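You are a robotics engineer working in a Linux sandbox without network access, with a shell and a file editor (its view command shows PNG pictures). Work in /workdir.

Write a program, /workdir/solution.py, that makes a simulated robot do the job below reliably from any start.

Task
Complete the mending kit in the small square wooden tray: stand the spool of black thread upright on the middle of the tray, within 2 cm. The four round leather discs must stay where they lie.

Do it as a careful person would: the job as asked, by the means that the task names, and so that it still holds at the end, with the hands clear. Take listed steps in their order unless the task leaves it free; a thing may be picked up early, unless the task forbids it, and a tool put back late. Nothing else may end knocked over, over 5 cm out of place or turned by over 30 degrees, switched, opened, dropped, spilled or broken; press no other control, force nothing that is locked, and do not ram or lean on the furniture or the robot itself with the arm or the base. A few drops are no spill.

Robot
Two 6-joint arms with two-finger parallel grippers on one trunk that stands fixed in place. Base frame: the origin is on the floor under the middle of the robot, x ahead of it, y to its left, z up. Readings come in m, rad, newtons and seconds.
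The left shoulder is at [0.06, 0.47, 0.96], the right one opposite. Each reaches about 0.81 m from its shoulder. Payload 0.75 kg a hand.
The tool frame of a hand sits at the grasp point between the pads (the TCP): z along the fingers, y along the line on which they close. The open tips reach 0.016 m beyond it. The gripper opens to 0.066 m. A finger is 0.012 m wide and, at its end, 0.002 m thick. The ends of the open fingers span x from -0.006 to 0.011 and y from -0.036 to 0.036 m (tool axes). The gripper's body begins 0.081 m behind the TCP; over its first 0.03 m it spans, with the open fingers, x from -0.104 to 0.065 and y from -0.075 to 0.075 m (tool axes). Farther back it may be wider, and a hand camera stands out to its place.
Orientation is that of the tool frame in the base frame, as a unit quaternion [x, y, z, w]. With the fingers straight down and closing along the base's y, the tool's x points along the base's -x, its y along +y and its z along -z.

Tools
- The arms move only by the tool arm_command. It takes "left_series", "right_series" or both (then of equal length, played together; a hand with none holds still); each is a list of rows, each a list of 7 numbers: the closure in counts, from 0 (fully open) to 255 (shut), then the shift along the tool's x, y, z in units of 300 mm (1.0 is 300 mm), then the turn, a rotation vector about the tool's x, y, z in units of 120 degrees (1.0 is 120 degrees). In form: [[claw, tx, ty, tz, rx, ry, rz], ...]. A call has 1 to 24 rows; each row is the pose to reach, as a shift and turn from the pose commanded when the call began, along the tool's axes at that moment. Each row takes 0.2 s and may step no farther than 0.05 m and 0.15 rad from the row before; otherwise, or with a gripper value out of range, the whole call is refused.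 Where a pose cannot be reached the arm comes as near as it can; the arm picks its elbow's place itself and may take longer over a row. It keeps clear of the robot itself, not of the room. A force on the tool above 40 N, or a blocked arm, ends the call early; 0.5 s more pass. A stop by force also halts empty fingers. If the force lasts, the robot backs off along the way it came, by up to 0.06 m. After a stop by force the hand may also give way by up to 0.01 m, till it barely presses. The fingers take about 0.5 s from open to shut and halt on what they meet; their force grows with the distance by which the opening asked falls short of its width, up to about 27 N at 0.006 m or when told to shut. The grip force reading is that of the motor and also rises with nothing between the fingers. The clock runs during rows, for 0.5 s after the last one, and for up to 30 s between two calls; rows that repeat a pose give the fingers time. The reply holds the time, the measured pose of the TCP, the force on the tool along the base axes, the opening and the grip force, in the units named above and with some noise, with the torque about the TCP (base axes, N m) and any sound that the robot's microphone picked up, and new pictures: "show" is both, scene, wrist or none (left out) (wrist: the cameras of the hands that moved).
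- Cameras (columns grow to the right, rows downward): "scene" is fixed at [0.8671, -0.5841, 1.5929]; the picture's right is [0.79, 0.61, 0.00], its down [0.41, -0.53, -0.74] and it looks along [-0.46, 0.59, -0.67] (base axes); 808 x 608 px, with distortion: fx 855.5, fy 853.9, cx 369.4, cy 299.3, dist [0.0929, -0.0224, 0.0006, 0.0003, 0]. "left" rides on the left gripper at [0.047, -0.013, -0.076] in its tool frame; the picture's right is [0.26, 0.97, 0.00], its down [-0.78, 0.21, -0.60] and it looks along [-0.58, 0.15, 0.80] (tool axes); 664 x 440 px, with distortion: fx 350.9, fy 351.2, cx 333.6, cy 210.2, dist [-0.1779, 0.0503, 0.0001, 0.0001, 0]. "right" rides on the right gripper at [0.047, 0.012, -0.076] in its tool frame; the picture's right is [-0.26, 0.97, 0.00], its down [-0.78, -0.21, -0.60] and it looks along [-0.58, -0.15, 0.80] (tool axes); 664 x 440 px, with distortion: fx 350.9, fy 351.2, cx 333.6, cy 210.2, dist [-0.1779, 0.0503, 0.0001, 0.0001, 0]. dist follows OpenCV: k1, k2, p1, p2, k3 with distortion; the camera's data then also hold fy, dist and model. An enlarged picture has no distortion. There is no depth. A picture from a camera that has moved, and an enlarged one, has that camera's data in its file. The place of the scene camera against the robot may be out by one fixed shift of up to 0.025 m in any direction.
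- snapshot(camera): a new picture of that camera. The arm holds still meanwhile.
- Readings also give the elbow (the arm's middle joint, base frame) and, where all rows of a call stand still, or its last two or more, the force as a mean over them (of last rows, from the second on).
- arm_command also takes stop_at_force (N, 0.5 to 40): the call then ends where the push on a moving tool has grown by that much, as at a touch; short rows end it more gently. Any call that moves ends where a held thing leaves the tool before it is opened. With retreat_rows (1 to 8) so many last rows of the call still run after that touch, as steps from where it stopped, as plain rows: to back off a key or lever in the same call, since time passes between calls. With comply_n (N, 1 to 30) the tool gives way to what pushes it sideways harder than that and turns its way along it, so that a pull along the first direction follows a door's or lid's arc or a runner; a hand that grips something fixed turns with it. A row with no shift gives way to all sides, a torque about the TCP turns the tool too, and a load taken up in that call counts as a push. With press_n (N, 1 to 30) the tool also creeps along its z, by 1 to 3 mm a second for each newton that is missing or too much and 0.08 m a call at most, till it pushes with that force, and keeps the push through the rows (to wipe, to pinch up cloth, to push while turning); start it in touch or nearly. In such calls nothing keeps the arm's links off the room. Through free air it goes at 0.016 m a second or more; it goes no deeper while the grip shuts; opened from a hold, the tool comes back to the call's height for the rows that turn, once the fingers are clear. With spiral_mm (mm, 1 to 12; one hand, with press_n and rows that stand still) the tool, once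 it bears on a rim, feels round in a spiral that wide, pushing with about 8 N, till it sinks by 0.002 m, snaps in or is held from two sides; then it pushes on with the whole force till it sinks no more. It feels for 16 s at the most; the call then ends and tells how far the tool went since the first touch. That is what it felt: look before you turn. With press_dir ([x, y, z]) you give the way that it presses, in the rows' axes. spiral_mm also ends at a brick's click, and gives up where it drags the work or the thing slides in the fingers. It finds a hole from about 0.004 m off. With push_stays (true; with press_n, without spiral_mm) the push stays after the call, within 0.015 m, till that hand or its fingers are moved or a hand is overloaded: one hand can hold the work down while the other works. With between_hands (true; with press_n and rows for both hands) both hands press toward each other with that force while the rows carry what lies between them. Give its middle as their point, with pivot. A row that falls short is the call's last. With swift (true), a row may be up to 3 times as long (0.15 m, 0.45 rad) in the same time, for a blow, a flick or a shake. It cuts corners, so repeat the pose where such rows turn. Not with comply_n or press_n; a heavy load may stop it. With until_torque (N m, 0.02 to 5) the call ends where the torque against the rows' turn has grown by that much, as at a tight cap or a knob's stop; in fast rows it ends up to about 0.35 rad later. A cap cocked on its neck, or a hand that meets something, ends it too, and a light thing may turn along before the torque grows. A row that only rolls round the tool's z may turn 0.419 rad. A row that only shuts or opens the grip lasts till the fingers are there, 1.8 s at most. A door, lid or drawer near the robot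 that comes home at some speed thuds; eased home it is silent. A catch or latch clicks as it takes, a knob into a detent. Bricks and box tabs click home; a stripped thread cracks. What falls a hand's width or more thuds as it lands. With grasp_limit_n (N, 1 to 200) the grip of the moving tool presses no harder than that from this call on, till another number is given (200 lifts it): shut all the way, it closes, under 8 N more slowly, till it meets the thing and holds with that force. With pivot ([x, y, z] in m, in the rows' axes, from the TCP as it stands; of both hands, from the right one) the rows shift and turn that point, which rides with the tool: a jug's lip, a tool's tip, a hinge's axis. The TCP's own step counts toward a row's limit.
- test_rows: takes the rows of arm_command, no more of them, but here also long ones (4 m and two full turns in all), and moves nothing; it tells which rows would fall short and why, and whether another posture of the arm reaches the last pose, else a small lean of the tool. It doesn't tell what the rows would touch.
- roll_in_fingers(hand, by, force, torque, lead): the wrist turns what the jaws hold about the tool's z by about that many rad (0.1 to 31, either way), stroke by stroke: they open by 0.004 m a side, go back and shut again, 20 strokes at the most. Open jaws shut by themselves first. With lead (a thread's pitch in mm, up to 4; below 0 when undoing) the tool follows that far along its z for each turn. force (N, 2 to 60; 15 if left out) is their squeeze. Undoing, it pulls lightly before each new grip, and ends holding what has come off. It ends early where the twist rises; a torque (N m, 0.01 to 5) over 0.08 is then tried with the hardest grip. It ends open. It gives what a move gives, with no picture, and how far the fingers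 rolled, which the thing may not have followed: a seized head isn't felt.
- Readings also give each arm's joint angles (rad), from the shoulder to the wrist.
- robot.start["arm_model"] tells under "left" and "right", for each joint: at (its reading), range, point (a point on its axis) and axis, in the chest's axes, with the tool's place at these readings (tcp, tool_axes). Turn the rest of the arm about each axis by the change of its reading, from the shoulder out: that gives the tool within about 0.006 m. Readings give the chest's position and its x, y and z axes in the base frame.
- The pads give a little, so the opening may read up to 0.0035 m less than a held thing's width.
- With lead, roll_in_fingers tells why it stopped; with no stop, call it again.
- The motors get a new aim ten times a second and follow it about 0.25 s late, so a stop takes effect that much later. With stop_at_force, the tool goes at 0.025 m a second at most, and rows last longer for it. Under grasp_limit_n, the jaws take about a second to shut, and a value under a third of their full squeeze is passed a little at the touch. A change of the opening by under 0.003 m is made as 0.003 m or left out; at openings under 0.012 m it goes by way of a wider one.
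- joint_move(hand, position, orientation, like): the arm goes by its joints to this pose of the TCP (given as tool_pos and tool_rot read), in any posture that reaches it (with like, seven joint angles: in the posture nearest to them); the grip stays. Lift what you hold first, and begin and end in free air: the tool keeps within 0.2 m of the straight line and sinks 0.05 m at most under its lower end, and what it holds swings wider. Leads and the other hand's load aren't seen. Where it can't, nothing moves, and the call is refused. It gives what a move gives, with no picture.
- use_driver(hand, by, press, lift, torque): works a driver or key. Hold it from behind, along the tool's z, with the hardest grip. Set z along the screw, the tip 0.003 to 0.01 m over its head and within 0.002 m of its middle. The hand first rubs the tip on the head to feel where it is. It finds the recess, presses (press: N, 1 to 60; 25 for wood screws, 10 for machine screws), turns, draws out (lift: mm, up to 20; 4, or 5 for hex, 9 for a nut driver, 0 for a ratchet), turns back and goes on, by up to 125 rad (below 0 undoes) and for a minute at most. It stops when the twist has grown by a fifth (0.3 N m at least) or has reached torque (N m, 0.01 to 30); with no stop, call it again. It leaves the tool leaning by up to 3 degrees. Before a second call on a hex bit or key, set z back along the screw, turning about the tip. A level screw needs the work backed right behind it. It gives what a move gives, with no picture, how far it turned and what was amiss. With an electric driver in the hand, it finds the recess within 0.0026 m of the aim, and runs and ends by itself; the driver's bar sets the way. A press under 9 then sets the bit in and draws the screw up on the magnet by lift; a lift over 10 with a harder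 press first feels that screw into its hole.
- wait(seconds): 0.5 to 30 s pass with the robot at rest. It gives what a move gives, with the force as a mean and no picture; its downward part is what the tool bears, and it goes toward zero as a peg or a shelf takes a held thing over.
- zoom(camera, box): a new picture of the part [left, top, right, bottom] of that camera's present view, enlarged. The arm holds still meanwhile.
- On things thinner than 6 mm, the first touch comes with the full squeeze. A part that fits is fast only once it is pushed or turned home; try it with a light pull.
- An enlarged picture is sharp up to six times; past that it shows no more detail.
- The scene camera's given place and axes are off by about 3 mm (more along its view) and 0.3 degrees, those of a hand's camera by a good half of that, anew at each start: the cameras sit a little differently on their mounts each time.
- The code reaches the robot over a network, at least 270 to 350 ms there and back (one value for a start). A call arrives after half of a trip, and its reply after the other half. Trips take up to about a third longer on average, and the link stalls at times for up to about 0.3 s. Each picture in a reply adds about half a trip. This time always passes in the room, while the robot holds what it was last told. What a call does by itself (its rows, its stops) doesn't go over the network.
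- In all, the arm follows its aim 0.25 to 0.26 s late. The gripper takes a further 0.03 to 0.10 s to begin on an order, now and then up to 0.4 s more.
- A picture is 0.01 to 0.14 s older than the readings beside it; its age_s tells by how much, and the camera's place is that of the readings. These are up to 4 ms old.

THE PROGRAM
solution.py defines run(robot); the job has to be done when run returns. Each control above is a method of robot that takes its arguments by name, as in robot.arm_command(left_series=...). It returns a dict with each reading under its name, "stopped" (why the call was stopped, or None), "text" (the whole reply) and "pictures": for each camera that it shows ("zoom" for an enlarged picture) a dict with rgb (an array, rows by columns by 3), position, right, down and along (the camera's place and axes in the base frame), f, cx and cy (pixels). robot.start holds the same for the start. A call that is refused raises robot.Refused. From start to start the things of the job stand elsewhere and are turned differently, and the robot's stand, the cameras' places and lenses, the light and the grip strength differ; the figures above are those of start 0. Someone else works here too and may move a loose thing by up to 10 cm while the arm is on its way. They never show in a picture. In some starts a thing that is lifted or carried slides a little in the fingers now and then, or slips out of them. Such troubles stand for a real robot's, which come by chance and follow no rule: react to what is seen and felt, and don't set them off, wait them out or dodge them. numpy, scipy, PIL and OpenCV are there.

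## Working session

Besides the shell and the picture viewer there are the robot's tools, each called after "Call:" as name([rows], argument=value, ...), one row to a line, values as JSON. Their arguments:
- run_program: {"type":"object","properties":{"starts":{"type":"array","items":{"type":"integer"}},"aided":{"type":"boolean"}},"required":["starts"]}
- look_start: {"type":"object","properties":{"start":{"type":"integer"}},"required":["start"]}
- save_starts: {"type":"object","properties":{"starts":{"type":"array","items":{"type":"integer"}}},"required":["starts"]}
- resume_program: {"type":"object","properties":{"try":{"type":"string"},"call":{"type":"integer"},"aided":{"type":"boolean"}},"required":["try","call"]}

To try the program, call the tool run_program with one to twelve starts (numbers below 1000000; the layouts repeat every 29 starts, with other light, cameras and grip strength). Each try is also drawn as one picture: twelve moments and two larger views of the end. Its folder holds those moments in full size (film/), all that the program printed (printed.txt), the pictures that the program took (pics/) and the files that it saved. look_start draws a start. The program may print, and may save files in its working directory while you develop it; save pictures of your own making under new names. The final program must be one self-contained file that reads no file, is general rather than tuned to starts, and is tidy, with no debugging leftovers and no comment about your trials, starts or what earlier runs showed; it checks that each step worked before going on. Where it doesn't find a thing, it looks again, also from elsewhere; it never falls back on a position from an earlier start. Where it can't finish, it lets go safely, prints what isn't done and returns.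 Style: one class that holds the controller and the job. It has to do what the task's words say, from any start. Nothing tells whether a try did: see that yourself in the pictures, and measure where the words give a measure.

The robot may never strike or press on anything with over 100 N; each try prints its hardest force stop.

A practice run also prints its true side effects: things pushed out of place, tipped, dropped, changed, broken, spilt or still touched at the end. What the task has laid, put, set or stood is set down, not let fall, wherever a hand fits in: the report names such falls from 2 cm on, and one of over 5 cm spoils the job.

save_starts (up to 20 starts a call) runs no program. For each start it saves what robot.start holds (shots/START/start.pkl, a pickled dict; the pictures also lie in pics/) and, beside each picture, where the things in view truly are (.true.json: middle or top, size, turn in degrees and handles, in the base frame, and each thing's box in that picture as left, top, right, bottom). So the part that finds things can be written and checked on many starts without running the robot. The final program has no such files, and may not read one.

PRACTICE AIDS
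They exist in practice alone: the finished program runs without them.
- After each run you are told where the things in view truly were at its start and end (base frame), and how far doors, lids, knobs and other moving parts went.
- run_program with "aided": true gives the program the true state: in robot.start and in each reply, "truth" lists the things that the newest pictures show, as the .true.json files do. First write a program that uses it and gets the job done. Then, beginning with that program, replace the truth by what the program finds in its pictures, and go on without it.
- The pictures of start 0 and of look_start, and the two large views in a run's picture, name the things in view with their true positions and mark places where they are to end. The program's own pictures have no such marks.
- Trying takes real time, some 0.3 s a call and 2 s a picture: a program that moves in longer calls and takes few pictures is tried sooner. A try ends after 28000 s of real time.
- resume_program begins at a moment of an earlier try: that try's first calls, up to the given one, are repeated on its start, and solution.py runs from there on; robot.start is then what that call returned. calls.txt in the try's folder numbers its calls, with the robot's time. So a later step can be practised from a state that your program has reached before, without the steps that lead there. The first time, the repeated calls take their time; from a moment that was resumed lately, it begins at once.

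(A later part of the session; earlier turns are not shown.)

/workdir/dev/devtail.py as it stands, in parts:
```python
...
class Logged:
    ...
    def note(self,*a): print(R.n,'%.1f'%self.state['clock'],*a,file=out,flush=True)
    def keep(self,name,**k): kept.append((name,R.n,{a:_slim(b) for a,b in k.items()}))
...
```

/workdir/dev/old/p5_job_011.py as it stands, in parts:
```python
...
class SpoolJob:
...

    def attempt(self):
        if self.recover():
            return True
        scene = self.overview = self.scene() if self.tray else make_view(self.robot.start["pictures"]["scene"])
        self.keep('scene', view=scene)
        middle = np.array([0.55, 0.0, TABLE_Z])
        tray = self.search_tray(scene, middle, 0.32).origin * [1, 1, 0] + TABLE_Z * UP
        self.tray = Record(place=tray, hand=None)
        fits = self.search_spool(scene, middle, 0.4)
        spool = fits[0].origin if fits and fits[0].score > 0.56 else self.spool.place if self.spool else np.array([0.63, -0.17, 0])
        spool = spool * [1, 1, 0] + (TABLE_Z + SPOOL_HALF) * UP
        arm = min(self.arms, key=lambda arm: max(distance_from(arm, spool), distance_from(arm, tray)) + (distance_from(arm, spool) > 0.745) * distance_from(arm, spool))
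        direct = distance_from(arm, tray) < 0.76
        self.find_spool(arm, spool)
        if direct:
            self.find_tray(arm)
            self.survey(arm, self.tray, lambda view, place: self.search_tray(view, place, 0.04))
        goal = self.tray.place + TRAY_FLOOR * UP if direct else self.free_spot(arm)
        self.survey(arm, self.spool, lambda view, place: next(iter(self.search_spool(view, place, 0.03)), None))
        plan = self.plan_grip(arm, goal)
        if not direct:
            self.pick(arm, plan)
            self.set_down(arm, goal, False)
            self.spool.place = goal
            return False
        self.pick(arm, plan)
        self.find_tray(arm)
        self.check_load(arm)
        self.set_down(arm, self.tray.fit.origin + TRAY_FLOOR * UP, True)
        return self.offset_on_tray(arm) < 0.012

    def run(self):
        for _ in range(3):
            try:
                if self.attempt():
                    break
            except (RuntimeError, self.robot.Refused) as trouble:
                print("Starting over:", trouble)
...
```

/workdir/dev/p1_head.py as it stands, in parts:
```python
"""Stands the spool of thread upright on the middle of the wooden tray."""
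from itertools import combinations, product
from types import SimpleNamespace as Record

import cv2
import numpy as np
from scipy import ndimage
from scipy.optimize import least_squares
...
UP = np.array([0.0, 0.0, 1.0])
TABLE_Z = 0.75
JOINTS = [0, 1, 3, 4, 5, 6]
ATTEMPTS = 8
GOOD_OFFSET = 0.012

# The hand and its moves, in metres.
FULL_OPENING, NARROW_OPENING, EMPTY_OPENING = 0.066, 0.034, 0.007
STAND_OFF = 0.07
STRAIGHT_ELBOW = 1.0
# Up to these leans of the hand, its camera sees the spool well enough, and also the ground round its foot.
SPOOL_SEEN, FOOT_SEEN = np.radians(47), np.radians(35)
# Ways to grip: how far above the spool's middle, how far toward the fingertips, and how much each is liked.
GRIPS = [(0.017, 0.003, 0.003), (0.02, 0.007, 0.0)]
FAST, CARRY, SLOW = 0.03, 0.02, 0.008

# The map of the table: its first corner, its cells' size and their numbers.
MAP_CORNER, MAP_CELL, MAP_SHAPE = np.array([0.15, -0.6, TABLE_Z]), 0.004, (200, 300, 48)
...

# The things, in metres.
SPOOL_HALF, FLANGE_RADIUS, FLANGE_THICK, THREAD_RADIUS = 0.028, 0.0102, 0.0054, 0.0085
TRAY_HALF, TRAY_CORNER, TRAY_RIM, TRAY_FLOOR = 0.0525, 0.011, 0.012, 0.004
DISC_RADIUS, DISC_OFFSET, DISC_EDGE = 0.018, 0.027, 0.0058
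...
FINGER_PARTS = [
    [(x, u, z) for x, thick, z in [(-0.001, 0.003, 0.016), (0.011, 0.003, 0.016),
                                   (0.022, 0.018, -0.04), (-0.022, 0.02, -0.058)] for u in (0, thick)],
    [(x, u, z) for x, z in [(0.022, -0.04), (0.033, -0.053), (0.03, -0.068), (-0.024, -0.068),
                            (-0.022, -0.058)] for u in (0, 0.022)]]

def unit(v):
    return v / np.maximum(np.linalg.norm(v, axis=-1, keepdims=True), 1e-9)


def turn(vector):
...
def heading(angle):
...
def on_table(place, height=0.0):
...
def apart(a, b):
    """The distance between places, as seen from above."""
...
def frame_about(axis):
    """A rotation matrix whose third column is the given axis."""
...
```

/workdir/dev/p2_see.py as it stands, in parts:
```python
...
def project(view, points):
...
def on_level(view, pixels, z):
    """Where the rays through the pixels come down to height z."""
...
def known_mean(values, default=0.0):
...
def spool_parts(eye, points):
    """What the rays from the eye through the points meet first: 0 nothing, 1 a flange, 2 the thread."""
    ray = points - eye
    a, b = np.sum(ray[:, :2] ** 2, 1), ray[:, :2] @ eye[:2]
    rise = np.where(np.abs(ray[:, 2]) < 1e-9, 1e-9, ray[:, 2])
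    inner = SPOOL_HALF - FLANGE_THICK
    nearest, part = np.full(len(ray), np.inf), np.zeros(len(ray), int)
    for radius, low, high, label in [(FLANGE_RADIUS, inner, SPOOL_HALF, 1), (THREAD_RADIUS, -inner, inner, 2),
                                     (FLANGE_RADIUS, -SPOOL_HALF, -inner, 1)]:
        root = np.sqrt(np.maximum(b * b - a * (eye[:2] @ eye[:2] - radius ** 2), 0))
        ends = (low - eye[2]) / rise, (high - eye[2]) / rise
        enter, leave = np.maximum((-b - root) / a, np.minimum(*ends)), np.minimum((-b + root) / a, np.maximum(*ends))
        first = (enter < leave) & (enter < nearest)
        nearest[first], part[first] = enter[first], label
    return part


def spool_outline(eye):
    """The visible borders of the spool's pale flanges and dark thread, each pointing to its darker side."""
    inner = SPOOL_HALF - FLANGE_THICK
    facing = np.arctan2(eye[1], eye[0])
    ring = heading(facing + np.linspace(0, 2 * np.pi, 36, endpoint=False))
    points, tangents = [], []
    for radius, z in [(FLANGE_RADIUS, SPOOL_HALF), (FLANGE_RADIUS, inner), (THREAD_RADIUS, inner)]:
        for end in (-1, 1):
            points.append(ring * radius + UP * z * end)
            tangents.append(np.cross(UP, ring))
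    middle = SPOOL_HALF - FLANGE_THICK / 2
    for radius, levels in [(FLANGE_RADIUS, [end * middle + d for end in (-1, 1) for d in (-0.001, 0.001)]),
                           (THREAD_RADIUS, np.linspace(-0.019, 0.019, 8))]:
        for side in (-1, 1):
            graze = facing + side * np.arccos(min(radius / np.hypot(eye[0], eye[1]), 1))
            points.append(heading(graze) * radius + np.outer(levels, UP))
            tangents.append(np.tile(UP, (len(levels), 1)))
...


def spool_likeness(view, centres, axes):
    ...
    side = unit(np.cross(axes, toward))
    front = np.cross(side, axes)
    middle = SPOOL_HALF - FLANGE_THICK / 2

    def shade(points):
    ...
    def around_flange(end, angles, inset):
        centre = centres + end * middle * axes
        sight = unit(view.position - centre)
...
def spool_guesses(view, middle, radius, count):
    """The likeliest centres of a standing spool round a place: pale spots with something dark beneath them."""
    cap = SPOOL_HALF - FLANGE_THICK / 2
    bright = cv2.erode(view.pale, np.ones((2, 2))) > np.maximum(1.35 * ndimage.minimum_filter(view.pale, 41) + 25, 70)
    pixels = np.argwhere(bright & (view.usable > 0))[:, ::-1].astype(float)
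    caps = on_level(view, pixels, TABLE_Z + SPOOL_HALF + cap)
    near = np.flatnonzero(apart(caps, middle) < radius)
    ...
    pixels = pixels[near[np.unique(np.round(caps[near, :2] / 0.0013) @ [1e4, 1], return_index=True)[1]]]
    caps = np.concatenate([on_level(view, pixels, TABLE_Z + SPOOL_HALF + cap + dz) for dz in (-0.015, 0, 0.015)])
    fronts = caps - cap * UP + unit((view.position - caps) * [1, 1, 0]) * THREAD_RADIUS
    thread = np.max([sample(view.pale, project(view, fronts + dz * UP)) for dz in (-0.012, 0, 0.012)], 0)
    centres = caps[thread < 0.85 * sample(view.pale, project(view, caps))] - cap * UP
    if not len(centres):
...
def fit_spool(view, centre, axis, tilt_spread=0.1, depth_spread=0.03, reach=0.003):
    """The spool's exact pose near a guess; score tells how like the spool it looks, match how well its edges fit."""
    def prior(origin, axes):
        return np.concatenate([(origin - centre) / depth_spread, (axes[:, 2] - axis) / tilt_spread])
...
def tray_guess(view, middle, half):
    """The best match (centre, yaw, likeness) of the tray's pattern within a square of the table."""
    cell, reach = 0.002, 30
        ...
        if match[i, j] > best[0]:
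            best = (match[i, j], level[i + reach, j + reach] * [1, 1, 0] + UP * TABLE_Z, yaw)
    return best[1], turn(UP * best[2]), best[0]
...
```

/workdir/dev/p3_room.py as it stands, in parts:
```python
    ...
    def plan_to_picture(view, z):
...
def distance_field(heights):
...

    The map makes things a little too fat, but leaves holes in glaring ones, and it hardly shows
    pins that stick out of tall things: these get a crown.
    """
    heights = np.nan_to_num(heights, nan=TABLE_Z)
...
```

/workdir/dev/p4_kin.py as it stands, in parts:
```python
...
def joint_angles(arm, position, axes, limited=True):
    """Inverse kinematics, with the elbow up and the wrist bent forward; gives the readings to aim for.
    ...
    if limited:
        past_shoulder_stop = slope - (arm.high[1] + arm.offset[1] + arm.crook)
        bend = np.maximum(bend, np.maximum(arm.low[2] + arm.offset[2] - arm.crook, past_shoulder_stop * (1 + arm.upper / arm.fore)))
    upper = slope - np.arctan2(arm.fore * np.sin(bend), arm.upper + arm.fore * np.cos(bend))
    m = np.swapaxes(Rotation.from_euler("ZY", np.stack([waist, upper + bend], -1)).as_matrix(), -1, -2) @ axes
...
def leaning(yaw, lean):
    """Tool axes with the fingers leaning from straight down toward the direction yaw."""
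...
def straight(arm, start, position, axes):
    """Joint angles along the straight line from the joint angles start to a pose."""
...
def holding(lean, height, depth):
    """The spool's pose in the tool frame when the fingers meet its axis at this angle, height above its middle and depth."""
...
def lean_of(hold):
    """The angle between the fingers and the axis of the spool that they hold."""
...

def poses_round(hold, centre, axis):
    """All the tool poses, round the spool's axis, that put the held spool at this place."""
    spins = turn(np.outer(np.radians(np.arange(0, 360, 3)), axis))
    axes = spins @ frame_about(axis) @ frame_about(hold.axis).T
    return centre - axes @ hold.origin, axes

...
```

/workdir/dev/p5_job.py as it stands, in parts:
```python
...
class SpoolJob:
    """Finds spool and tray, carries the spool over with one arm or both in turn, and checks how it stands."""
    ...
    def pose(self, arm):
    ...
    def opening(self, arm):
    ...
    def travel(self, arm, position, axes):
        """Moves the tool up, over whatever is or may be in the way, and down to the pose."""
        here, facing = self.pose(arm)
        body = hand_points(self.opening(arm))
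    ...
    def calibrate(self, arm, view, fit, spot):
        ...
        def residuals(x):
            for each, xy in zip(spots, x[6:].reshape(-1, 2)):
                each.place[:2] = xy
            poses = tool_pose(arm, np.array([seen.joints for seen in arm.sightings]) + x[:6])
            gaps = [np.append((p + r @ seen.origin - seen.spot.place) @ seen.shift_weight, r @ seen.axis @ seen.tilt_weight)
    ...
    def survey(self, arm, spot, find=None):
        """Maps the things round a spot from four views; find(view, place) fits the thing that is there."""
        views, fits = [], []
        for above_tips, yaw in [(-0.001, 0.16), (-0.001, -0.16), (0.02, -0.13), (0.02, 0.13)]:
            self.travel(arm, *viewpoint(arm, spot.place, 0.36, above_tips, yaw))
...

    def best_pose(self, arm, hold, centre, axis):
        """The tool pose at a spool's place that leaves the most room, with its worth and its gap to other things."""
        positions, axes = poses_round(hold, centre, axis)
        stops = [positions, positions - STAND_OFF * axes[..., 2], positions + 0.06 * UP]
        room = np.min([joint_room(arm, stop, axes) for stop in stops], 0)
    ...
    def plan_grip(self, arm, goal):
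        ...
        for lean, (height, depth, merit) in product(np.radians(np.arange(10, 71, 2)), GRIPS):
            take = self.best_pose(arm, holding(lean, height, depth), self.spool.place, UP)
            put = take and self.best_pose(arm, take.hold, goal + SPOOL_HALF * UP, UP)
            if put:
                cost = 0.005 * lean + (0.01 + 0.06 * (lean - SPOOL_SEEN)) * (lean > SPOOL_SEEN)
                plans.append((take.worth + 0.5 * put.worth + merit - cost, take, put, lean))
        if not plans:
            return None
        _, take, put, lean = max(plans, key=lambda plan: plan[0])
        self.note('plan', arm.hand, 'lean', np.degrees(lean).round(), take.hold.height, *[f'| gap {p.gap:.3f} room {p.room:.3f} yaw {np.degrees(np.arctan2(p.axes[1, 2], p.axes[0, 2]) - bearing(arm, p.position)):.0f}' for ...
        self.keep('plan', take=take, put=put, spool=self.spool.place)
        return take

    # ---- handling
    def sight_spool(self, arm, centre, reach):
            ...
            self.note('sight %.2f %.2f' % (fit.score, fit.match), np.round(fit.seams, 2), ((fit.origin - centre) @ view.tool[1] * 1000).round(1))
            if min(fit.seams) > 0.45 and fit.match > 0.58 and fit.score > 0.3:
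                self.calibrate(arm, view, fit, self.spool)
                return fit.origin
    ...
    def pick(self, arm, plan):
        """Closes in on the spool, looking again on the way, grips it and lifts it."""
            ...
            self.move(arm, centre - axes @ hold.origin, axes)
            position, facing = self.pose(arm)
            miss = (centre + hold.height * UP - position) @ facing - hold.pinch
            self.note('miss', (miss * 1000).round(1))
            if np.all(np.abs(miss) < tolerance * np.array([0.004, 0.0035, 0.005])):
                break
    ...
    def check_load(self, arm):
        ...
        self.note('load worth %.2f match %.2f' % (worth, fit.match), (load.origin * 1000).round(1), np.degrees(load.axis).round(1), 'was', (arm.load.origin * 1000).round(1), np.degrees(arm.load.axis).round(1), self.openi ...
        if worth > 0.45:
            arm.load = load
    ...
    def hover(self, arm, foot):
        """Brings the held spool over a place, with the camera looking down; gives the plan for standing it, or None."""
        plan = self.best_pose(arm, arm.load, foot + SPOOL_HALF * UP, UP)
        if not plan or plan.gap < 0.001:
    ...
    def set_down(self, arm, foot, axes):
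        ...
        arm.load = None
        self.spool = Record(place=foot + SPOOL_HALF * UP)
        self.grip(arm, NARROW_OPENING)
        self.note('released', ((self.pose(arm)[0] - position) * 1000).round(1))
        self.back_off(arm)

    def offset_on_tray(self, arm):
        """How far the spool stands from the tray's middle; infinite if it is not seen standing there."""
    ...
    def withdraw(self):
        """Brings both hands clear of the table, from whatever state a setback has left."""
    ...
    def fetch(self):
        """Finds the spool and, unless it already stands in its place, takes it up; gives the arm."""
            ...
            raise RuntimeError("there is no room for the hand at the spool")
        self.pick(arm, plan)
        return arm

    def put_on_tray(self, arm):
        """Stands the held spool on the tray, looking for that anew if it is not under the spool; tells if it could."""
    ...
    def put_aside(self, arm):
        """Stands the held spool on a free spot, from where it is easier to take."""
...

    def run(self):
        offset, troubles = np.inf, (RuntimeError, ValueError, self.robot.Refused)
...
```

Call:
run_program(starts=[9,2,16,22], aided=true)

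```text
start 9: the program ran to its end; ended at 140 s after 75 calls; force stops 0; side effects: none; picture: runs/024_start9/film.png
truly, at the start (base frame, m): thread spool middle [0.576, -0.216, 0.778], turned -126.0 degrees; wooden tray top [0.469, 0.069, 0.754], turned -88.0 degrees; leather disc middle [0.441, 0.095, 0.756], turned -88.0 degrees; leather disc middle [0.443, 0.041, 0.756], turned -88.0 degrees; wooden tray middle [0.469, 0.069, 0.756], turned -88.0 degrees; leather disc middle [0.495, 0.097, 0.756], turned -88.0 degrees; leather disc middle [0.497, 0.043, 0.756], turned -88.0 degrees; sewing needle middle [0.633, -0.216, 0.845], turned 130.0 degrees; yarn end middle [0.488, -0.092, 0.751]; sewing needle middle [0.635, -0.197, 0.842], turned 130.0 degrees; steel pin middle [0.643, -0.226, 0.845], turned 130.0 degrees; steel pin middle [0.646, -0.229, 0.845], turned 130.0 degrees; steel pin middle [0.649, -0.224, 0.842], turned 130.0 degrees; part-used yarn skein middle [0.572, -0.136, 0.769]; steel pin middle [0.651, -0.23, 0.84], turned 130.0 degrees; thread end middle [0.659, -0.224, 0.835]
truly, at the end (base frame, m): thread spool middle [0.466, 0.067, 0.782], turned -123.0 degrees; wooden tray top [0.469, 0.069, 0.754], turned -88.0 degrees; satin band middle [0.572, -0.471, 0.77], its own corners [[0.561, -0.415, 0.789], [0.557, -0.508, 0.789], [0.587, -0.517, 0.75], [0.58, -0.429, 0.789]], 26% lying open; satin band middle [0.602, -0.452, 0.77], its own corners [[0.587, -0.409, 0.75], [0.589, -0.488, 0.789], [0.621, -0.493, 0.789], [0.618, -0.417, 0.789]], 29% lying open; masked display head middle [0.716, -0.562, 0.91], turned -90.0 degrees; clear lid middle [0.578, -0.304, 0.752], turned 85.0 degrees; clear box middle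 [0.655, -0.35, 0.79], turned 96.0 degrees
Starting over: the spool is no longer where it was seen
Done: the spool stands 4 mm from the middle of the tray.

start 2: the program ran to its end; ended at 86 s after 46 calls; force stops 0; side effects: none; picture: runs/024_start2/film.png
truly, at the start (base frame, m): thread spool middle [0.634, 0.082, 0.778], turned -130.0 degrees; wooden tray top [0.456, -0.067, 0.754], turned 123.0 degrees; leather disc middle [0.419, -0.059, 0.756], turned 123.0 degrees; leather disc middle [0.448, -0.104, 0.756], turned 123.0 degrees; wooden tray middle [0.456, -0.067, 0.756], turned 123.0 degrees; leather disc middle [0.464, -0.03, 0.756], turned 123.0 degrees; leather disc middle [0.493, -0.075, 0.756], turned 123.0 degrees; yarn end middle [0.551, -0.144, 0.751]; wool needle middle [0.639, 0.124, 0.751], turned 113.0 degrees; banded yarn skein middle [0.613, -0.04, 0.774]; part-used yarn skein middle [0.642, -0.116, 0.769]; yarn skein middle [0.68, 0.04, 0.77]; yarn tangle middle [0.706, -0.086, 0.762]
truly, at the end (base frame, m): thread spool middle [0.456, -0.07, 0.782], turned -140.0 degrees; wooden tray top [0.456, -0.067, 0.754], turned 123.0 degrees
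Done: the spool stands 3 mm from the middle of the tray.

start 16: the program ran to its end; ended at 89 s after 46 calls; force stops 0; side effects: none; picture: runs/024_start16/film.png
truly, at the start (base frame, m): thread spool middle [0.641, -0.092, 0.778], turned 150.0 degrees; wooden tray top [0.441, 0.002, 0.754], turned 31.0 degrees; leather disc middle [0.431, -0.035, 0.756], turned 31.0 degrees; leather disc middle [0.403, 0.011, 0.756], turned 31.0 degrees; leather disc middle [0.45, 0.039, 0.756], turned 31.0 degrees; yarn end middle [0.481, -0.215, 0.751]; wooden tray middle [0.441, 0.002, 0.756], turned 31.0 degrees; banded yarn skein middle [0.542, -0.111, 0.774]; leather disc middle [0.478, -0.007, 0.756], turned 31.0 degrees; part-used yarn skein middle [0.571, -0.187, 0.769]; wool needle middle [0.569, 0.053, 0.751], turned 113.0 degrees; sewing needle middle [0.66, -0.185, 0.842], turned 175.0 degrees; sewing needle middle [0.671, -0.2, 0.845], turned 175.0 degrees; yarn skein middle [0.61, -0.031, 0.77]; yarn tangle middle [0.635, -0.157, 0.762]; pincushion middle [0.685, -0.186, 0.816], turned 175.0 degrees
truly, at the end (base frame, m): thread spool middle [0.441, 0.006, 0.782], turned 114.0 degrees; wooden tray top [0.441, 0.002, 0.754], turned 31.0 degrees; yarn end middle [0.481, -0.215, 0.751]
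Done: the spool stands 3 mm from the middle of the tray.

start 22: the program ran to its end; ended at 137 s after 75 calls; force stops 0; side effects: none; picture: runs/024_start22/film.png
truly, at the start (base frame, m): thread spool middle [0.58, -0.217, 0.778], turned 112.0 degrees; wooden tray top [0.478, 0.038, 0.754], turned 168.0 degrees; leather disc middle [0.457, 0.07, 0.756], turned 168.0 degrees; leather disc middle [0.446, 0.017, 0.756], turned 168.0 degrees; wooden tray middle [0.478, 0.038, 0.756], turned 168.0 degrees; leather disc middle [0.51, 0.059, 0.756], turned 168.0 degrees; sewing needle middle [0.635, -0.197, 0.842], turned 130.0 degrees; leather disc middle [0.499, 0.006, 0.756], turned 168.0 degrees; clear lid middle [0.578, -0.303, 0.752], turned 85.0 degrees; thread end middle [0.659, -0.224, 0.835]; clear box middle [0.655, -0.35, 0.79], turned 96.0 degrees; satin band middle [0.572, -0.471, 0.77], its own corners [[0.561, -0.415, 0.789], [0.557, -0.508, 0.789], [0.587, -0.517, 0.75], [0.581, -0.429, 0.789]], 26% lying open; pincushion middle [0.653, -0.216, 0.816], turned 130.0 degrees; satin band middle [0.602, -0.452, 0.77], its own corners [[0.587, -0.409, 0.75], [0.589, -0.488, 0.789], [0.621, -0.493, 0.789], [0.618, -0.417, 0.789]], 29% lying open; crochet spike middle [0.643, -0.341, 0.763]; stem glass middle [0.653, -0.216, 0.795], turned -90.0 degrees
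truly, at the end (base frame, m): thread spool middle [0.478, 0.039, 0.782], turned 140.0 degrees; wooden tray top [0.478, 0.038, 0.754], turned 168.0 degrees; satin band middle [0.572, -0.471, 0.77], its own corners [[0.561, -0.415, 0.789], [0.557, -0.508, 0.789], [0.587, -0.517, 0.75], [0.581, -0.429, 0.789]], 26% lying open; satin band middle [0.602, -0.452, 0.77], its own corners [[0.587, -0.409, 0.75], [0.589, -0.488, 0.789], [0.621, -0.493, 0.789], [0.618, -0.417, 0.789]], 29% lying open; masked display head middle [0.716, -0.562, 0.91], turned -90.0 degrees; clear lid middle [0.578, -0.303, 0.752], turned 85.0 degrees; clear box middle [0.655, -0.35, 0.79], turned 96.0 degrees
Starting over: the spool is no longer where it was seen
Done: the spool stands 1 mm from the middle of the tray.
```

```bash
cd /workdir/dev; grep -h -e PRACTICE -e ' sight ' ../runs/024_start2/notes.txt ../runs/024_start16/notes.txt; python - <<'E'
import glob,re,numpy as np
D=[];H=[]
for f in glob.glob('/workdir/runs/0[12]*/notes.txt'):
    r=f.split('/')[3]
    if not '014'<=r[:3]<='020': continue
    for l in open(f):
        if ' sight ' in l:
            v=np.array(re.findall(r'\[([^\]]*)\]',l)[-1].split(),float); D.append((round(np.linalg.norm(v),1),r))
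        if 'hover tray' in l:
            v=np.array(re.findall(r'\[([^\]]*)\]',l)[-1].split(),float); H.append((round(np.linalg.norm(v[:2]),1),float(l.split()[4]),r))
print(len(D),[(float(a),b) for a,b in sorted(D)[-6:]]); print(len(H),[(float(a),b,c) for a,b,c in sorted(H)[-6:]]); print(sorted(h[1] for h in H)[:10])
E
```

```text
23 35.2 PRACTICE SPOOL [-0.0195  0.0194  0.    ]
26 42.0 sight 0.79 0.90 [0.92 0.96] [-19.8  -3.7  16.1]
28 45.6 sight 0.71 0.87 [0.92 0.9 ] [ 0.9 -0.1 -1.7]
23 36.1 PRACTICE SPOOL [-0.0287 -0.0164 -0.    ]
26 43.2 sight 0.72 0.88 [0.94 0.89] [-26.1   2.3  19.9]
28 47.0 sight 0.59 0.75 [0.78 0.81] [ 0.7  0.1 -2.2]
186 [(8.8, '016_start27'), (9.2, '015_start6'), (9.4, '016_start27'), (9.8, '019_start7007'), (10.1, '015_start27'), (13.4, '019_start7010')]
70 [(12.7, 0.34, '017_start20'), (12.7, 0.41, '017_start20'), (13.7, 0.28, '017_start20'), (17.3, 0.27, '017_start20'), (19.4, 0.31, '017_start20'), (20.7, 0.21, '017_start20')]
[0.21, 0.27, 0.28, 0.29, 0.31, 0.34, 0.34, 0.41, 0.52, 0.54]
```

```bash
cd /workdir/dev; python - <<'E'
def sub(f,pairs):
    s=open(f).read()
    for a,b in pairs:
        assert s.count(a)==1,(f,a,s.count(a))
        s=s.replace(a,b)
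    open(f,'w').write(s)
sub('p5_job.py',[('''            if min(fit.seams) > 0.45 and fit.match > 0.58 and fit.score > 0.3:
''','''            if min(fit.seams) > 0.45 and fit.match > 0.58 and fit.score > 0.3 and apart(fit.origin, centre) < 0.02:
''')])
E
cat > final.sh <<'E'
cd /workdir/dev
(cat p[0-9]_*.py | grep -v -E '^ *self\.(note|keep)\(' ; printf '\n\ndef run(robot):\n    SpoolJob(robot).run()\n') > final.py
python -c "compile(open('/workdir/dev/final.py').read(),'s','exec')"
E
sh final.sh; wc -l final.py; awk 'length>120{print FILENAME":"FNR": "$0}' p[0-9]_*.py | grep -v -e self.note -e self.keep; python -m pyflakes final.py 2>&1 | head; python -m pycodestyle --max-line-length=120 final.py 2>&1 | head -3
```

```text
1202 final.py
p2_see.py:14:     return Record(rgb=rgb, pale=(rgb.min(2) + rgb[..., 1]) / 2, f=f, centre=centre, lens=(lens, dist), size=(cols, rows),
p2_see.py:74:     places = origin + np.stack(np.meshgrid(steps, steps), -1).reshape(-1, 2) @ frame_about(unit(origin - view.position)).T[:2]
p2_see.py:197:     spots = np.array([(0.0068 if s else 0.0085, s, z) for s in (-0.005, 0, 0.005) for z in (-0.017, -0.006, 0.005, 0.015)])
p2_see.py:242:     fit.seams = [known_mean(fit.agreement[np.isclose(fit.points[:, 2], end * (SPOOL_HALF - FLANGE_THICK))]) for end in (-1, 1)]
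p2_see.py:250:     starts = [slide_outline(view, spool_outline, centre + depth * sight, frame_about(axis), reach, 0.0007) for depth in (-0.007, 0, 0.007)]
p2_see.py:279:     points = [rim + np.where(away[:, None], UP * (TRAY_RIM - 0.0004) - normals * 0.0006, UP * 0.0005 - normals * 0.0005)]
p2_see.py:332:     starts = [slide_outline(view, tray_outline, centre + depth * sight, axes, reach, 0.0015) for depth in np.linspace(-0.014, 0.014, 5)]
p3_room.py:30:         agreement.append(sum(match * both for match, both in pairs) / (sum(both for _, both in pairs) + np.float32(0.2)))
p3_room.py:33:         volume = np.array([cv2.warpPerspective(match, np.diag([0.5, 0.5, 1]) @ plan_to_picture(view, z), mask[::2, ::2].shape[::-1])
p3_room.py:84:     return np.where(solid, 2 - ndimage.distance_transform_edt(solid), 1 + ndimage.distance_transform_edt(~solid)) * MAP_CELL
p4_kin.py:21:                   lag=np.array([[-0.004, 0.008, -0.008, -0.003, 0.0, -0.005], [0.004, 0.046, 0.014, 0.003, 0.014, 0.005]]),
p4_kin.py:41:     bend = np.arccos(np.clip((np.sum(wrist ** 2, -1) - arm.upper ** 2 - arm.fore ** 2) / (2 * arm.upper * arm.fore), -1, 1))
p4_kin.py:44:         bend = np.maximum(bend, np.maximum(arm.low[2] + arm.offset[2] - arm.crook, past_shoulder_stop * (1 + arm.upper / arm.fore)))
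p4_kin.py:116:     """The spool's pose in the tool frame when the fingers meet its axis at this angle, height above its middle and depth."""
p4_kin.py:142:     q = joint_angles(arm, arm.shoulder + 0.28 * heading(yaws) + 0.12 * UP, np.array([leaning(yaw, 0.0) for yaw in yaws]))
p5_job.py:25:         """Commands rows of joint angles, as steps of the tool that the robot accepts; tells why it stopped, if it did."""
p5_job.py:139:         bodies = [(np.array(part) + [0, self.opening(arm) / 2, 0]) * [1, side, 1] for side in (-1, 1) for part in FINGER_PARTS]
p5_job.py:148:         view.position, view.axes, view.tool = new + change @ (view.position - old), view.axes @ change.T, (new, new_axes)
p5_job.py:169:             gaps = [np.append((p + r @ seen.origin - seen.spot.place) @ seen.shift_weight, r @ seen.axis @ seen.tilt_weight)
p5_job.py:171:             return np.append(np.array(gaps) * 0.9 ** np.arange(len(gaps))[::-1, None], x[:6] / [0.025, 0.02, 0.025, 0.05, 0.05, 0.05])
p5_job.py:173:         x = least_squares(residuals, np.concatenate([arm.offset] + [each.place[:2] for each in spots]), loss="soft_l1").x
p5_job.py:302:         return ndimage.map_coordinates(self.field, np.moveaxis((points - MAP_CORNER) / MAP_CELL, -1, 0), order=1, mode="nearest")
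p5_job.py:321:         return Record(position=positions[best], axes=axes[best], worth=worth[best], gap=gap[best], room=room[best], hold=hold)
p5_job.py:401:             fits.append((fit.match - min(15 * change, 0.08) - 15 * abs(origin[1]), Record(origin=origin, axis=axis), fit))
p5_job.py:420:         """Stands the spool that hovers over a place: lowers it till the arm no longer follows, lets go and draws back."""
p5_job.py:449:         centre = spool.origin + sight * (TRAY_FLOOR + SPOOL_HALF - (spool.origin - tray.origin) @ tray.axis) / (sight @ tray.axis)
python3.13: No module named pyflakes
python3.13: No module named pycodestyle
```

```bash
cd /workdir/dev; python - <<'E'
def sub(f,pairs):
    s=open(f).read()
    for a,b in pairs:
        assert s.count(a)==1,(f,a,s.count(a))
        s=s.replace(a,b)
    open(f,'w').write(s)
sub('p1_head.py',[
('''"""Stands the spool of thread upright on the middle of the wooden tray."""
''','''"""Stands the spool of thread upright on the middle of the wooden tray.

Spool and tray are found by fitting their outlines to the pictures. Each fit also corrects the arm's
joint readings, and several views give a height map of whatever else stands on the table. The grip is
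planned in that map; if one arm cannot do it all, it stands the spool on a free spot for the other.
"""
'''),
('''JOINTS = [0, 1, 3, 4, 5, 6]
ATTEMPTS = 8
GOOD_OFFSET = 0.012

# The hand and its moves, in metres.
FULL_OPENING, NARROW_OPENING, EMPTY_OPENING = 0.066, 0.034, 0.007
STAND_OFF = 0.07
STRAIGHT_ELBOW = 1.0
''','''ATTEMPTS = 8
GOOD_OFFSET, ALLOWED_OFFSET = 0.012, 0.02

# The six readings that belong to real joints, and the elbow angle below which an arm is nearly straight.
JOINTS = [0, 1, 3, 4, 5, 6]
STRAIGHT_ELBOW = 1.0

# The hand and its moves, in metres; the three paces are per row.
FULL_OPENING, NARROW_OPENING, EMPTY_OPENING = 0.066, 0.034, 0.007
STAND_OFF = 0.07
FAST, CARRY, SLOW = 0.03, 0.02, 0.008
'''),
('''(0.02, 0.007, 0.0)]
FAST, CARRY, SLOW = 0.03, 0.02, 0.008
''','''(0.02, 0.007, 0.0)]
'''),
('''# The things, in metres.
SPOOL_HALF, FLANGE_RADIUS, FLANGE_THICK, THREAD_RADIUS = 0.028, 0.0102, 0.0054, 0.0085
''','''# The things' sizes in metres, and their colours.
SPOOL_HALF, FLANGE_RADIUS, FLANGE_THICK = 0.028, 0.0102, 0.0054
THREAD_HALF, THREAD_RADIUS = SPOOL_HALF - FLANGE_THICK, 0.0085
FLANGE_MIDDLE = SPOOL_HALF - FLANGE_THICK / 2
'''),
('''

def unit(v):''','''

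# ---------------------------------------------------------------- geometry

def unit(v):'''),
])
sub('p2_see.py',[
('''    return Record(rgb=rgb, pale=(rgb.min(2) + rgb[..., 1]) / 2, f=f, centre=centre, lens=(lens, dist), size=(cols, rows),
                  usable=((u >= 0) & (v >= 0) & (u <= cols - 1) & (v <= rows - 1)).astype(np.uint8),
                  position=np.array(picture["position"], float),
''','''    usable = ((u >= 0) & (v >= 0) & (u <= cols - 1) & (v <= rows - 1)).astype(np.uint8)
    return Record(rgb=rgb, pale=(rgb.min(2) + rgb[..., 1]) / 2, usable=usable, f=f, centre=centre,
                  lens=(lens, dist), size=(cols, rows), position=np.array(picture["position"], float),
'''),
('''    places = origin + np.stack(np.meshgrid(steps, steps), -1).reshape(-1, 2) @ frame_about(unit(origin - view.position)).T[:2]
''','''    across_sight = frame_about(unit(origin - view.position)).T[:2]
    places = origin + np.stack(np.meshgrid(steps, steps), -1).reshape(-1, 2) @ across_sight
'''),
('''    inner = SPOOL_HALF - FLANGE_THICK
    nearest, part = np.full(len(ray), np.inf), np.zeros(len(ray), int)
    for radius, low, high, label in [(FLANGE_RADIUS, inner, SPOOL_HALF, 1), (THREAD_RADIUS, -inner, inner, 2),
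                                     (FLANGE_RADIUS, -SPOOL_HALF, -inner, 1)]:
''','''    nearest, part = np.full(len(ray), np.inf), np.zeros(len(ray), int)
    for radius, low, high, label in [(FLANGE_RADIUS, THREAD_HALF, SPOOL_HALF, 1),
                                     (THREAD_RADIUS, -THREAD_HALF, THREAD_HALF, 2),
                                     (FLANGE_RADIUS, -SPOOL_HALF, -THREAD_HALF, 1)]:
'''),
('''    inner = SPOOL_HALF - FLANGE_THICK
    facing =''','''    facing ='''),
('(FLANGE_RADIUS, inner), (THREAD_RADIUS, inner)]','(FLANGE_RADIUS, THREAD_HALF), (THREAD_RADIUS, THREAD_HALF)]'),
('''    middle = SPOOL_HALF - FLANGE_THICK / 2
    for radius, levels in [(FLANGE_RADIUS, [end * middle + d''','''    for radius, levels in [(FLANGE_RADIUS, [end * FLANGE_MIDDLE + d'''),
('''    front = np.cross(side, axes)
    middle = SPOOL_HALF - FLANGE_THICK / 2
''','''    front = np.cross(side, axes)
'''),
('centres + end * middle * axes','centres + end * FLANGE_MIDDLE * axes'),
('''    spots = np.array([(0.0068 if s else 0.0085, s, z) for s in (-0.005, 0, 0.005) for z in (-0.017, -0.006, 0.005, 0.015)])
''','''    spots = np.array([(0.0068 if s else THREAD_RADIUS, s, z)
                      for s in (-0.005, 0, 0.005) for z in (-0.017, -0.006, 0.005, 0.015)])
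'''),
('''    cap = SPOOL_HALF - FLANGE_THICK / 2
''','''    cap_z = TABLE_Z + SPOOL_HALF + FLANGE_MIDDLE
'''),
('on_level(view, pixels, TABLE_Z + SPOOL_HALF + cap)','on_level(view, pixels, cap_z)'),
('TABLE_Z + SPOOL_HALF + cap + dz','cap_z + dz'),
('fronts = caps - cap * UP','fronts = caps - FLANGE_MIDDLE * UP'),
('project(view, caps))] - cap * UP','project(view, caps))] - FLANGE_MIDDLE * UP'),
('''    """The spool's exact pose near a guess; score tells how like the spool it looks, match how well its edges fit."""
''','''    """The spool's exact pose near a guess.

    score tells how like the spool it looks, match how well its edges fit, and seams how well the
    borders between thread and flange fit at either end.
    """
'''),
('[known_mean(fit.agreement[np.isclose(fit.points[:, 2], end * (SPOOL_HALF - FLANGE_THICK))]) for end in (-1, 1)]',
 '[known_mean(fit.agreement[np.isclose(fit.points[:, 2], end * THREAD_HALF)]) for end in (-1, 1)]'),
('''reach, 0.0007) for depth in (-0.007, 0, 0.007)]''','''reach, 0.0007)
              for depth in (-0.007, 0, 0.007)]'''),
('''    points = [rim + np.where(away[:, None], UP * (TRAY_RIM - 0.0004) - normals * 0.0006, UP * 0.0005 - normals * 0.0005)]
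''','''    top, bottom = UP * (TRAY_RIM - 0.0004) - normals * 0.0006, UP * 0.0005 - normals * 0.0005
    points = [rim + np.where(away[:, None], top, bottom)]
'''),
('''reach, 0.0015) for depth in np.linspace(-0.014, 0.014, 5)]''','''reach, 0.0015)
              for depth in np.linspace(-0.014, 0.014, 5)]'''),
('level[i + reach, j + reach] * [1, 1, 0] + UP * TABLE_Z','on_table(level[i + reach, j + reach])'),
('(centre, yaw, likeness)','(centre, axes, likeness)'),
])
sub('p3_room.py',[
('''        agreement.append(sum(match * both for match, both in pairs) / (sum(both for _, both in pairs) + np.float32(0.2)))
''','''        weight = sum(both for _, both in pairs) + np.float32(0.2)
        agreement.append(sum(match * both for match, both in pairs) / weight)
'''),
('''        volume = np.array([cv2.warpPerspective(match, np.diag([0.5, 0.5, 1]) @ plan_to_picture(view, z), mask[::2, ::2].shape[::-1])
                           for match, z in zip(agreement, levels)]) * mask[::2, ::2]
''','''        halve, mask = np.diag([0.5, 0.5, 1]), mask[::2, ::2]
        volume = np.array([cv2.warpPerspective(match, halve @ plan_to_picture(view, z), mask.shape[::-1])
                           for match, z in zip(agreement, levels)]) * mask
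'''),
('''    return np.where(solid, 2 - ndimage.distance_transform_edt(solid), 1 + ndimage.distance_transform_edt(~solid)) * MAP_CELL
''','''    inside, outside = ndimage.distance_transform_edt(solid), ndimage.distance_transform_edt(~solid)
    return np.where(solid, 2 - inside, 1 + outside) * MAP_CELL
'''),
('''    The map makes things a little too fat, but leaves holes in glaring ones, and it hardly shows
    pins that stick out of tall things: these get a crown.
''','''    Matching views fattens things a little, and misses glaring patches and thin pins. So holes are
    closed, and tall things get a crown for what may stick out of them.
'''),
])
sub('p4_kin.py',[
('''-0.003, 0.0, -0.005], [0.004, 0.046''','''-0.003, 0.0, -0.005],
                                [0.004, 0.046'''),
('''    bend = np.arccos(np.clip((np.sum(wrist ** 2, -1) - arm.upper ** 2 - arm.fore ** 2) / (2 * arm.upper * arm.fore), -1, 1))
''','''    stretch = (np.sum(wrist ** 2, -1) - arm.upper ** 2 - arm.fore ** 2) / (2 * arm.upper * arm.fore)
    bend = np.arccos(np.clip(stretch, -1, 1))
'''),
('''        past_shoulder_stop = slope - (arm.high[1] + arm.offset[1] + arm.crook)
        bend = np.maximum(bend, np.maximum(arm.low[2] + arm.offset[2] - arm.crook, past_shoulder_stop * (1 + arm.upper / arm.fore)))
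''','''        at_elbow_stop = arm.low[2] + arm.offset[2] - arm.crook
        at_shoulder_stop = (slope - (arm.high[1] + arm.offset[1] + arm.crook)) * (1 + arm.upper / arm.fore)
        bend = np.maximum(bend, np.maximum(at_elbow_stop, at_shoulder_stop))
'''),
('''    """The spool's pose in the tool frame when the fingers meet its axis at this angle, height above its middle and depth."""''',
'''    """The spool's pose in the tool frame for a grip at this lean, height above its middle and depth in the fingers."""'''),
('''    q = joint_angles(arm, arm.shoulder + 0.28 * heading(yaws) + 0.12 * UP, np.array([leaning(yaw, 0.0) for yaw in yaws]))
''','''    axes = np.array([leaning(yaw, 0.0) for yaw in yaws])
    q = joint_angles(arm, arm.shoulder + 0.28 * heading(yaws) + 0.12 * UP, axes)
'''),
])
sub('p5_job.py',[
('''"""Commands rows of joint angles, as steps of the tool that the robot accepts; tells why it stopped, if it did."""''',
 '''"""Commands rows of joint angles as steps of the tool that the robot accepts; tells why it stopped, if so."""'''),
('''        bodies = [(np.array(part) + [0, self.opening(arm) / 2, 0]) * [1, side, 1] for side in (-1, 1) for part in FINGER_PARTS]
''','''        bodies = [(np.array(part) + [0, self.opening(arm) / 2, 0]) * [1, side, 1]
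                  for side in (-1, 1) for part in FINGER_PARTS]
'''),
('''        view.position, view.axes, view.tool = new + change @ (view.position - old), view.axes @ change.T, (new, new_axes)
''','''        view.position, view.axes = new + change @ (view.position - old), view.axes @ change.T
        view.tool = new, new_axes
'''),
('''            gaps = [np.append((p + r @ seen.origin - seen.spot.place) @ seen.shift_weight, r @ seen.axis @ seen.tilt_weight)
                    for seen, p, r in zip(arm.sightings, *poses)]
            return np.append(np.array(gaps) * 0.9 ** np.arange(len(gaps))[::-1, None], x[:6] / [0.025, 0.02, 0.025, 0.05, 0.05, 0.05])

        x = least_squares(residuals, np.concatenate([arm.offset] + [each.place[:2] for each in spots]), loss="soft_l1").x
        residuals(x)
        arm.offset = x[:6]
''','''            gaps = [np.append((p + r @ seen.origin - places[id(seen.spot)]) @ seen.shift_weight,
                              r @ seen.axis @ seen.tilt_weight) for seen, p, r in zip(arm.sightings, *poses)]
            fading = 0.9 ** np.arange(len(gaps))[::-1, None]
            return np.append(np.array(gaps) * fading, x[:6] / OFFSET_SPREADS)

        first_guess = np.concatenate([arm.offset] + [each.place[:2] for each in spots])
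        x = least_squares(residuals, first_guess, loss="soft_l1").x
        arm.offset = x[:6]
        for each, xy in zip(spots, x[6:].reshape(-1, 2)):
            each.place[:2] = xy
'''),
('''            for each, xy in zip(spots, x[6:].reshape(-1, 2)):
                each.place[:2] = xy
            poses =''','''            places = {id(each): np.append(xy, each.place[2]) for each, xy in zip(spots, x[6:].reshape(-1, 2))}
            poses ='''),
('''        return ndimage.map_coordinates(self.field, np.moveaxis((points - MAP_CORNER) / MAP_CELL, -1, 0), order=1, mode="nearest")
''','''        cells = np.moveaxis((points - MAP_CORNER) / MAP_CELL, -1, 0)
        return ndimage.map_coordinates(self.field, cells, order=1, mode="nearest")
'''),
('''    def best_pose(self, arm, hold, centre, axis):
        """The tool pose at a spool's place that leaves the most room, with its worth and its gap to other things."""
        positions, axes = poses_round(hold, centre, axis)
''','''    def best_pose(self, arm, hold, centre):
        """The tool pose at a spool's place that leaves the most room, with its worth and its gap to other things."""
        positions, axes = poses_round(hold, centre)
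'''),
('gap=gap[best], room=room[best], hold=hold)','gap=gap[best], hold=hold)'),
(' room {p.room:.3f}',''),
('holding(lean, height, depth), self.spool.place, UP)','holding(lean, height, depth), self.spool.place)'),
('goal + SPOOL_HALF * UP, UP)','goal + SPOOL_HALF * UP)'),
('foot + SPOOL_HALF * UP, UP)','foot + SPOOL_HALF * UP)'),
('''                plans.append((take.worth + 0.5 * put.worth + merit - cost, take, put, lean))
        if not plans:
            return None
        _, take, put, lean = max(plans, key=lambda plan: plan[0])
''','''                take.worth += 0.5 * put.worth + merit - cost
                plans.append(take)
'''),
('''        self.keep('plan', take=take, put=put, spool=self.spool.place)
        return take
''','''        return max(plans, key=lambda plan: plan.worth, default=None)
'''),
('''            fits.append((fit.match - min(15 * change, 0.08) - 15 * abs(origin[1]), Record(origin=origin, axis=axis), fit))
        worth, load, fit = max(fits, key=lambda entry: entry[0])
        self.keep('load', view=unmasked, fit=fit, load=arm.load)
        self.note('load worth %.2f match %.2f' % (worth, fit.match), ''','''            worth = fit.match - min(15 * change, 0.08) - 15 * abs(origin[1])
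            loads.append(Record(origin=origin, axis=axis, worth=worth))
        load = max(loads, key=lambda each: each.worth)
        self.note('load worth %.2f' % load.worth, '''),
('''        fits = []
        for swing''','''        loads = []
        for swing'''),
('        if worth > 0.45:','        if load.worth > 0.45:'),
('''"""Stands the spool that hovers over a place: lowers it till the arm no longer follows, lets go and draws back."""''',
 '''"""Lowers the spool that hovers over a place till the arm no longer follows, lets go and draws back."""'''),
('''            position, facing = self.pose(arm)
            self.note('foot', depth, ((position + facing @ (arm.load.origin - SPOOL_HALF * arm.load.axis) - foot) * 1000).round(1))
            if position[2] > goal[2] - depth + 0.004:
''','''            self.note('foot', depth, ((self.pose(arm)[0] + self.pose(arm)[1] @ (arm.load.origin - SPOOL_HALF * arm.load.axis) - foot) * 1000).round(1))
            if self.pose(arm)[0][2] > goal[2] - depth + 0.004:
'''),
('''        self.note('released', ((self.pose(arm)[0] - position) * 1000).round(1))
''',''),
('''        centre = spool.origin + sight * (TRAY_FLOOR + SPOOL_HALF - (spool.origin - tray.origin) @ tray.axis) / (sight @ tray.axis)
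''','''        too_low = TRAY_FLOOR + SPOOL_HALF - (spool.origin - tray.origin) @ tray.axis
        centre = spool.origin + sight * too_low / (sight @ tray.axis)
'''),
('''        self.pick(arm, plan)
''','''        self.note('plan', arm.hand, 'lean', np.degrees(lean_of(plan.hold)).round(), plan.hold.height, 'gap %.3f' % plan.gap, self.stopover)
        self.keep('plan', take=plan, spool=self.spool.place)
        self.pick(arm, plan)
'''),
])
s=open('p5_job.py').read()
import re
s=re.sub(r"        self\.note\('plan', arm.hand, 'lean', np.degrees\(lean\).*\n","",s)
a=s.index('    def run(self):')
s=s[:a]+'''    def attempt(self):
        """Takes the job up from wherever it stands; gives the spool's distance from the tray's middle after that."""
        self.withdraw()
        arm = next((arm for arm in self.arms if arm.load), None) or self.fetch()
        if arm.load and (self.stopover is not None or not self.put_on_tray(arm)):
            self.put_aside(arm)
            return np.inf
        return self.offset_on_tray(arm)

    def clear_hands(self):
        """Stands a spool that is still held back where it came from, and parks both arms."""
        for arm in self.arms:
            if arm.load and self.opening(arm) > EMPTY_OPENING:
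                self.stopover = on_table(self.spool.place)
                self.put_aside(arm)
        self.withdraw()

    def run(self):
        troubles = (RuntimeError, ValueError, IndexError, cv2.error, self.robot.Refused)
        for _ in range(ATTEMPTS):
            try:
                offset = self.attempt()
            except troubles as trouble:
                offset = np.inf
                print("Starting over:", trouble)
                self.note("Starting over:", trouble)
            if offset < GOOD_OFFSET:
                break
        try:
            self.clear_hands()
        except troubles as trouble:
            print("The hands could not be brought clear:", trouble)
        if offset < ALLOWED_OFFSET:
            print(f"Done: the spool stands {offset * 1000:.0f} mm from the middle of the tray.")
        else:
            print("Not done: the spool was not seen standing on the middle of the tray.")
'''
open('p5_job.py','w').write(s)
sub('p4_kin.py',[('''def poses_round(hold, centre, axis):
    """All the tool poses, round the spool's axis, that put the held spool at this place."""
    spins = turn(np.outer(np.radians(np.arange(0, 360, 3)), axis))
    axes = spins @ frame_about(axis) @ frame_about(hold.axis).T
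''','''def poses_round(hold, centre):
    """The tool poses, all the way round, that have the held spool upright at this place."""
    spins = turn(np.outer(np.radians(np.arange(0, 360, 3)), UP))
    axes = spins @ frame_about(UP) @ frame_about(hold.axis).T
''')])
sub('p1_head.py',[('''STRAIGHT_ELBOW = 1.0
''','''STRAIGHT_ELBOW = 1.0
# By about how much, in rad, each joint may differ from its reading.
OFFSET_SPREADS = [0.025, 0.02, 0.025, 0.05, 0.05, 0.05]
''')])
E
sh final.sh; awk 'length>120{print FILENAME":"FNR": "$0}' final.py; python t_same.py; sed -n '/^# -* the job/,$p' final.py | sed -n '112,560p'
```

```text
32 0

    def park(self, arm):
        """Brings the arm to rest high up before its shoulder; the joint move also makes its command known."""
        if arm.parked:
            return
        q = resting_angles(arm, np.array(self.robot.start["pictures"]["scene"]["position"]))
        if arm.command is not None:
            self.travel(arm, *tool_pose(arm, q + arm.offset))
        position, axes = tool_pose(arm, q)
        self.state = self.robot.joint_move(hand=arm.hand, position=position.tolist(),
                                           orientation=Rotation.from_matrix(axes).as_quat().tolist(),
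                                           like=np.insert(q * arm.signs, 2, 0).tolist())
        arm.command, arm.parked = q, True
        if arm.claw and not arm.load:
            self.grip(arm, FULL_OPENING)

    # ---- looking

    def look(self, arm, picture=None):
        """A view from the hand's camera, put where the hand truly is, with the fingers and their load masked."""
        view = make_view(picture or self.robot.snapshot(camera=arm.hand)["pictures"][arm.hand])
        view.joints, view.tool, view.whole = self.joints(arm), tool_pose(arm, self.joints(arm)), view.usable.copy()
        self.relocate(arm, view)
        bodies = [(np.array(part) + [0, self.opening(arm) / 2, 0]) * [1, side, 1]
                  for side in (-1, 1) for part in FINGER_PARTS]
        for corners in bodies + ([spool_points(arm.load)] if arm.load else []):
            mask_out(view, view.tool[0] + corners @ view.tool[1].T, int(view.f / 40))
        return view

    def relocate(self, arm, view, *fits):
        """Moves a view, and what was found in it, by what has since been learnt of the joints' errors."""
        (old, old_axes), (new, new_axes) = view.tool, tool_pose(arm, view.joints + arm.offset)
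        change = new_axes @ old_axes.T
        view.position, view.axes = new + change @ (view.position - old), view.axes @ change.T
        view.tool = new, new_axes
        for fit in fits:
            fit.origin, fit.axis, fit.axes = new + change @ (fit.origin - old), change @ fit.axis, change @ fit.axes

    def calibrate(self, arm, view, fit, spot):
        """Adds a sighting of a thing that stands level at a spot, and works out the joints' errors anew."""
        position, axes = view.tool
        sight = unit(fit.origin - view.position)
        flat = unit(sight * [1, 1, 0])
        depth_spread = 0.02 * np.linalg.norm(fit.origin - view.position)
        tilt_spreads = (0.008, 0.008) if spot.flat else (0.04, 0.015)
        arm.sightings = arm.sightings[-11:] + [Record(
            joints=view.joints, origin=(fit.origin - position) @ axes, axis=fit.axis @ axes, spot=spot,
            shift_weight=frame_about(sight) / [0.0015, 0.0015, depth_spread],
            tilt_weight=np.column_stack([flat, np.cross(UP, flat)]) / tilt_spreads)]
        spots = list({id(seen.spot): seen.spot for seen in arm.sightings}.values())

        def residuals(x):
            places = {id(each): np.append(xy, each.place[2]) for each, xy in zip(spots, x[6:].reshape(-1, 2))}
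            poses = tool_pose(arm, np.array([seen.joints for seen in arm.sightings]) + x[:6])
            gaps = [np.append((p + r @ seen.origin - places[id(seen.spot)]) @ seen.shift_weight,
                              r @ seen.axis @ seen.tilt_weight) for seen, p, r in zip(arm.sightings, *poses)]
            fading = 0.9 ** np.arange(len(gaps))[::-1, None]
            return np.append(np.array(gaps) * fading, x[:6] / OFFSET_SPREADS)

        first_guess = np.concatenate([arm.offset] + [each.place[:2] for each in spots])
        x = least_squares(residuals, first_guess, loss="soft_l1").x
        arm.offset = x[:6]
        for each, xy in zip(spots, x[6:].reshape(-1, 2)):
            each.place[:2] = xy
        self.relocate(arm, view, fit)

    def enlarge(self, arm, view, place, size):
        """An enlarged view of a place."""
        local = view.axes @ (place - view.position)
        pixel = cv2.projectPoints(local[None], np.zeros(3), np.zeros(3), *view.lens)[0].ravel()
        half = np.array([1.5, 1]) * np.clip(size * view.f / local[2], 40, 150)
        pixel = np.clip(pixel, half, view.size - half)
        box = np.concatenate([pixel - half, pixel + half]).astype(int).tolist()
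        return self.look(arm, self.robot.zoom(camera=arm.hand, box=box)["pictures"]["zoom"])

    def survey(self, arm, spot, find=None):
        """Maps the things round a spot from four views; find(view, place) fits the thing that is there."""
        views, fits = [], []
        for above_tips, yaw in [(-0.001, 0.16), (-0.001, -0.16), (0.02, -0.13), (0.02, 0.13)]:
            self.travel(arm, *viewpoint(arm, spot.place, 0.36, above_tips, yaw))
            views.append(self.look(arm))
            if find:
                fits.append(find(views[-1], spot.place))
                if not fits[-1]:
                    raise RuntimeError("what was seen a moment ago is no longer there")
                self.calibrate(arm, views[-1], fits[-1], spot)
        for view, fit in zip(views, fits):
            self.relocate(arm, view, fit)
            sight = unit(fit.origin - view.position)
            view.position = spot.place - sight * (sight @ (spot.place - view.position))
        points = relief(views, spot.place)
        if find and not spot.flat:
            points = points[apart(points, spot.place) > 0.019]
        seen = sum(sample(view.usable, project(view, map_places(TABLE_Z + 0.07))) for view in views) > 1
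        seen &= np.abs(map_places(0) - spot.place)[..., :2].max(2) < SURVEY_HALF
        heights = height_map(points)
        self.heights = np.where(seen, heights, np.fmax(self.heights, np.where(heights > TABLE_Z, heights, np.nan)))
        self.field = distance_field(self.heights)
        return views

    def arm_for(self, place):
        """The arm to take a spool at this place: if possible one that also reaches the tray."""
        def effort(arm):
            near, far = apart(arm.shoulder, place), apart(arm.shoulder, self.tray.place if self.tray else place)
            return max(near, far) + (near > 0.745) * near + 0.15 * arm.setbacks

        return min(self.arms, key=effort)

    def look_at(self, arm, place, distance, above_tips, aside=0.0):
        """Brings this arm's camera over a place, with the other arm out of the way."""
        for other in self.arms:
            if other is not arm:
                self.park(other)
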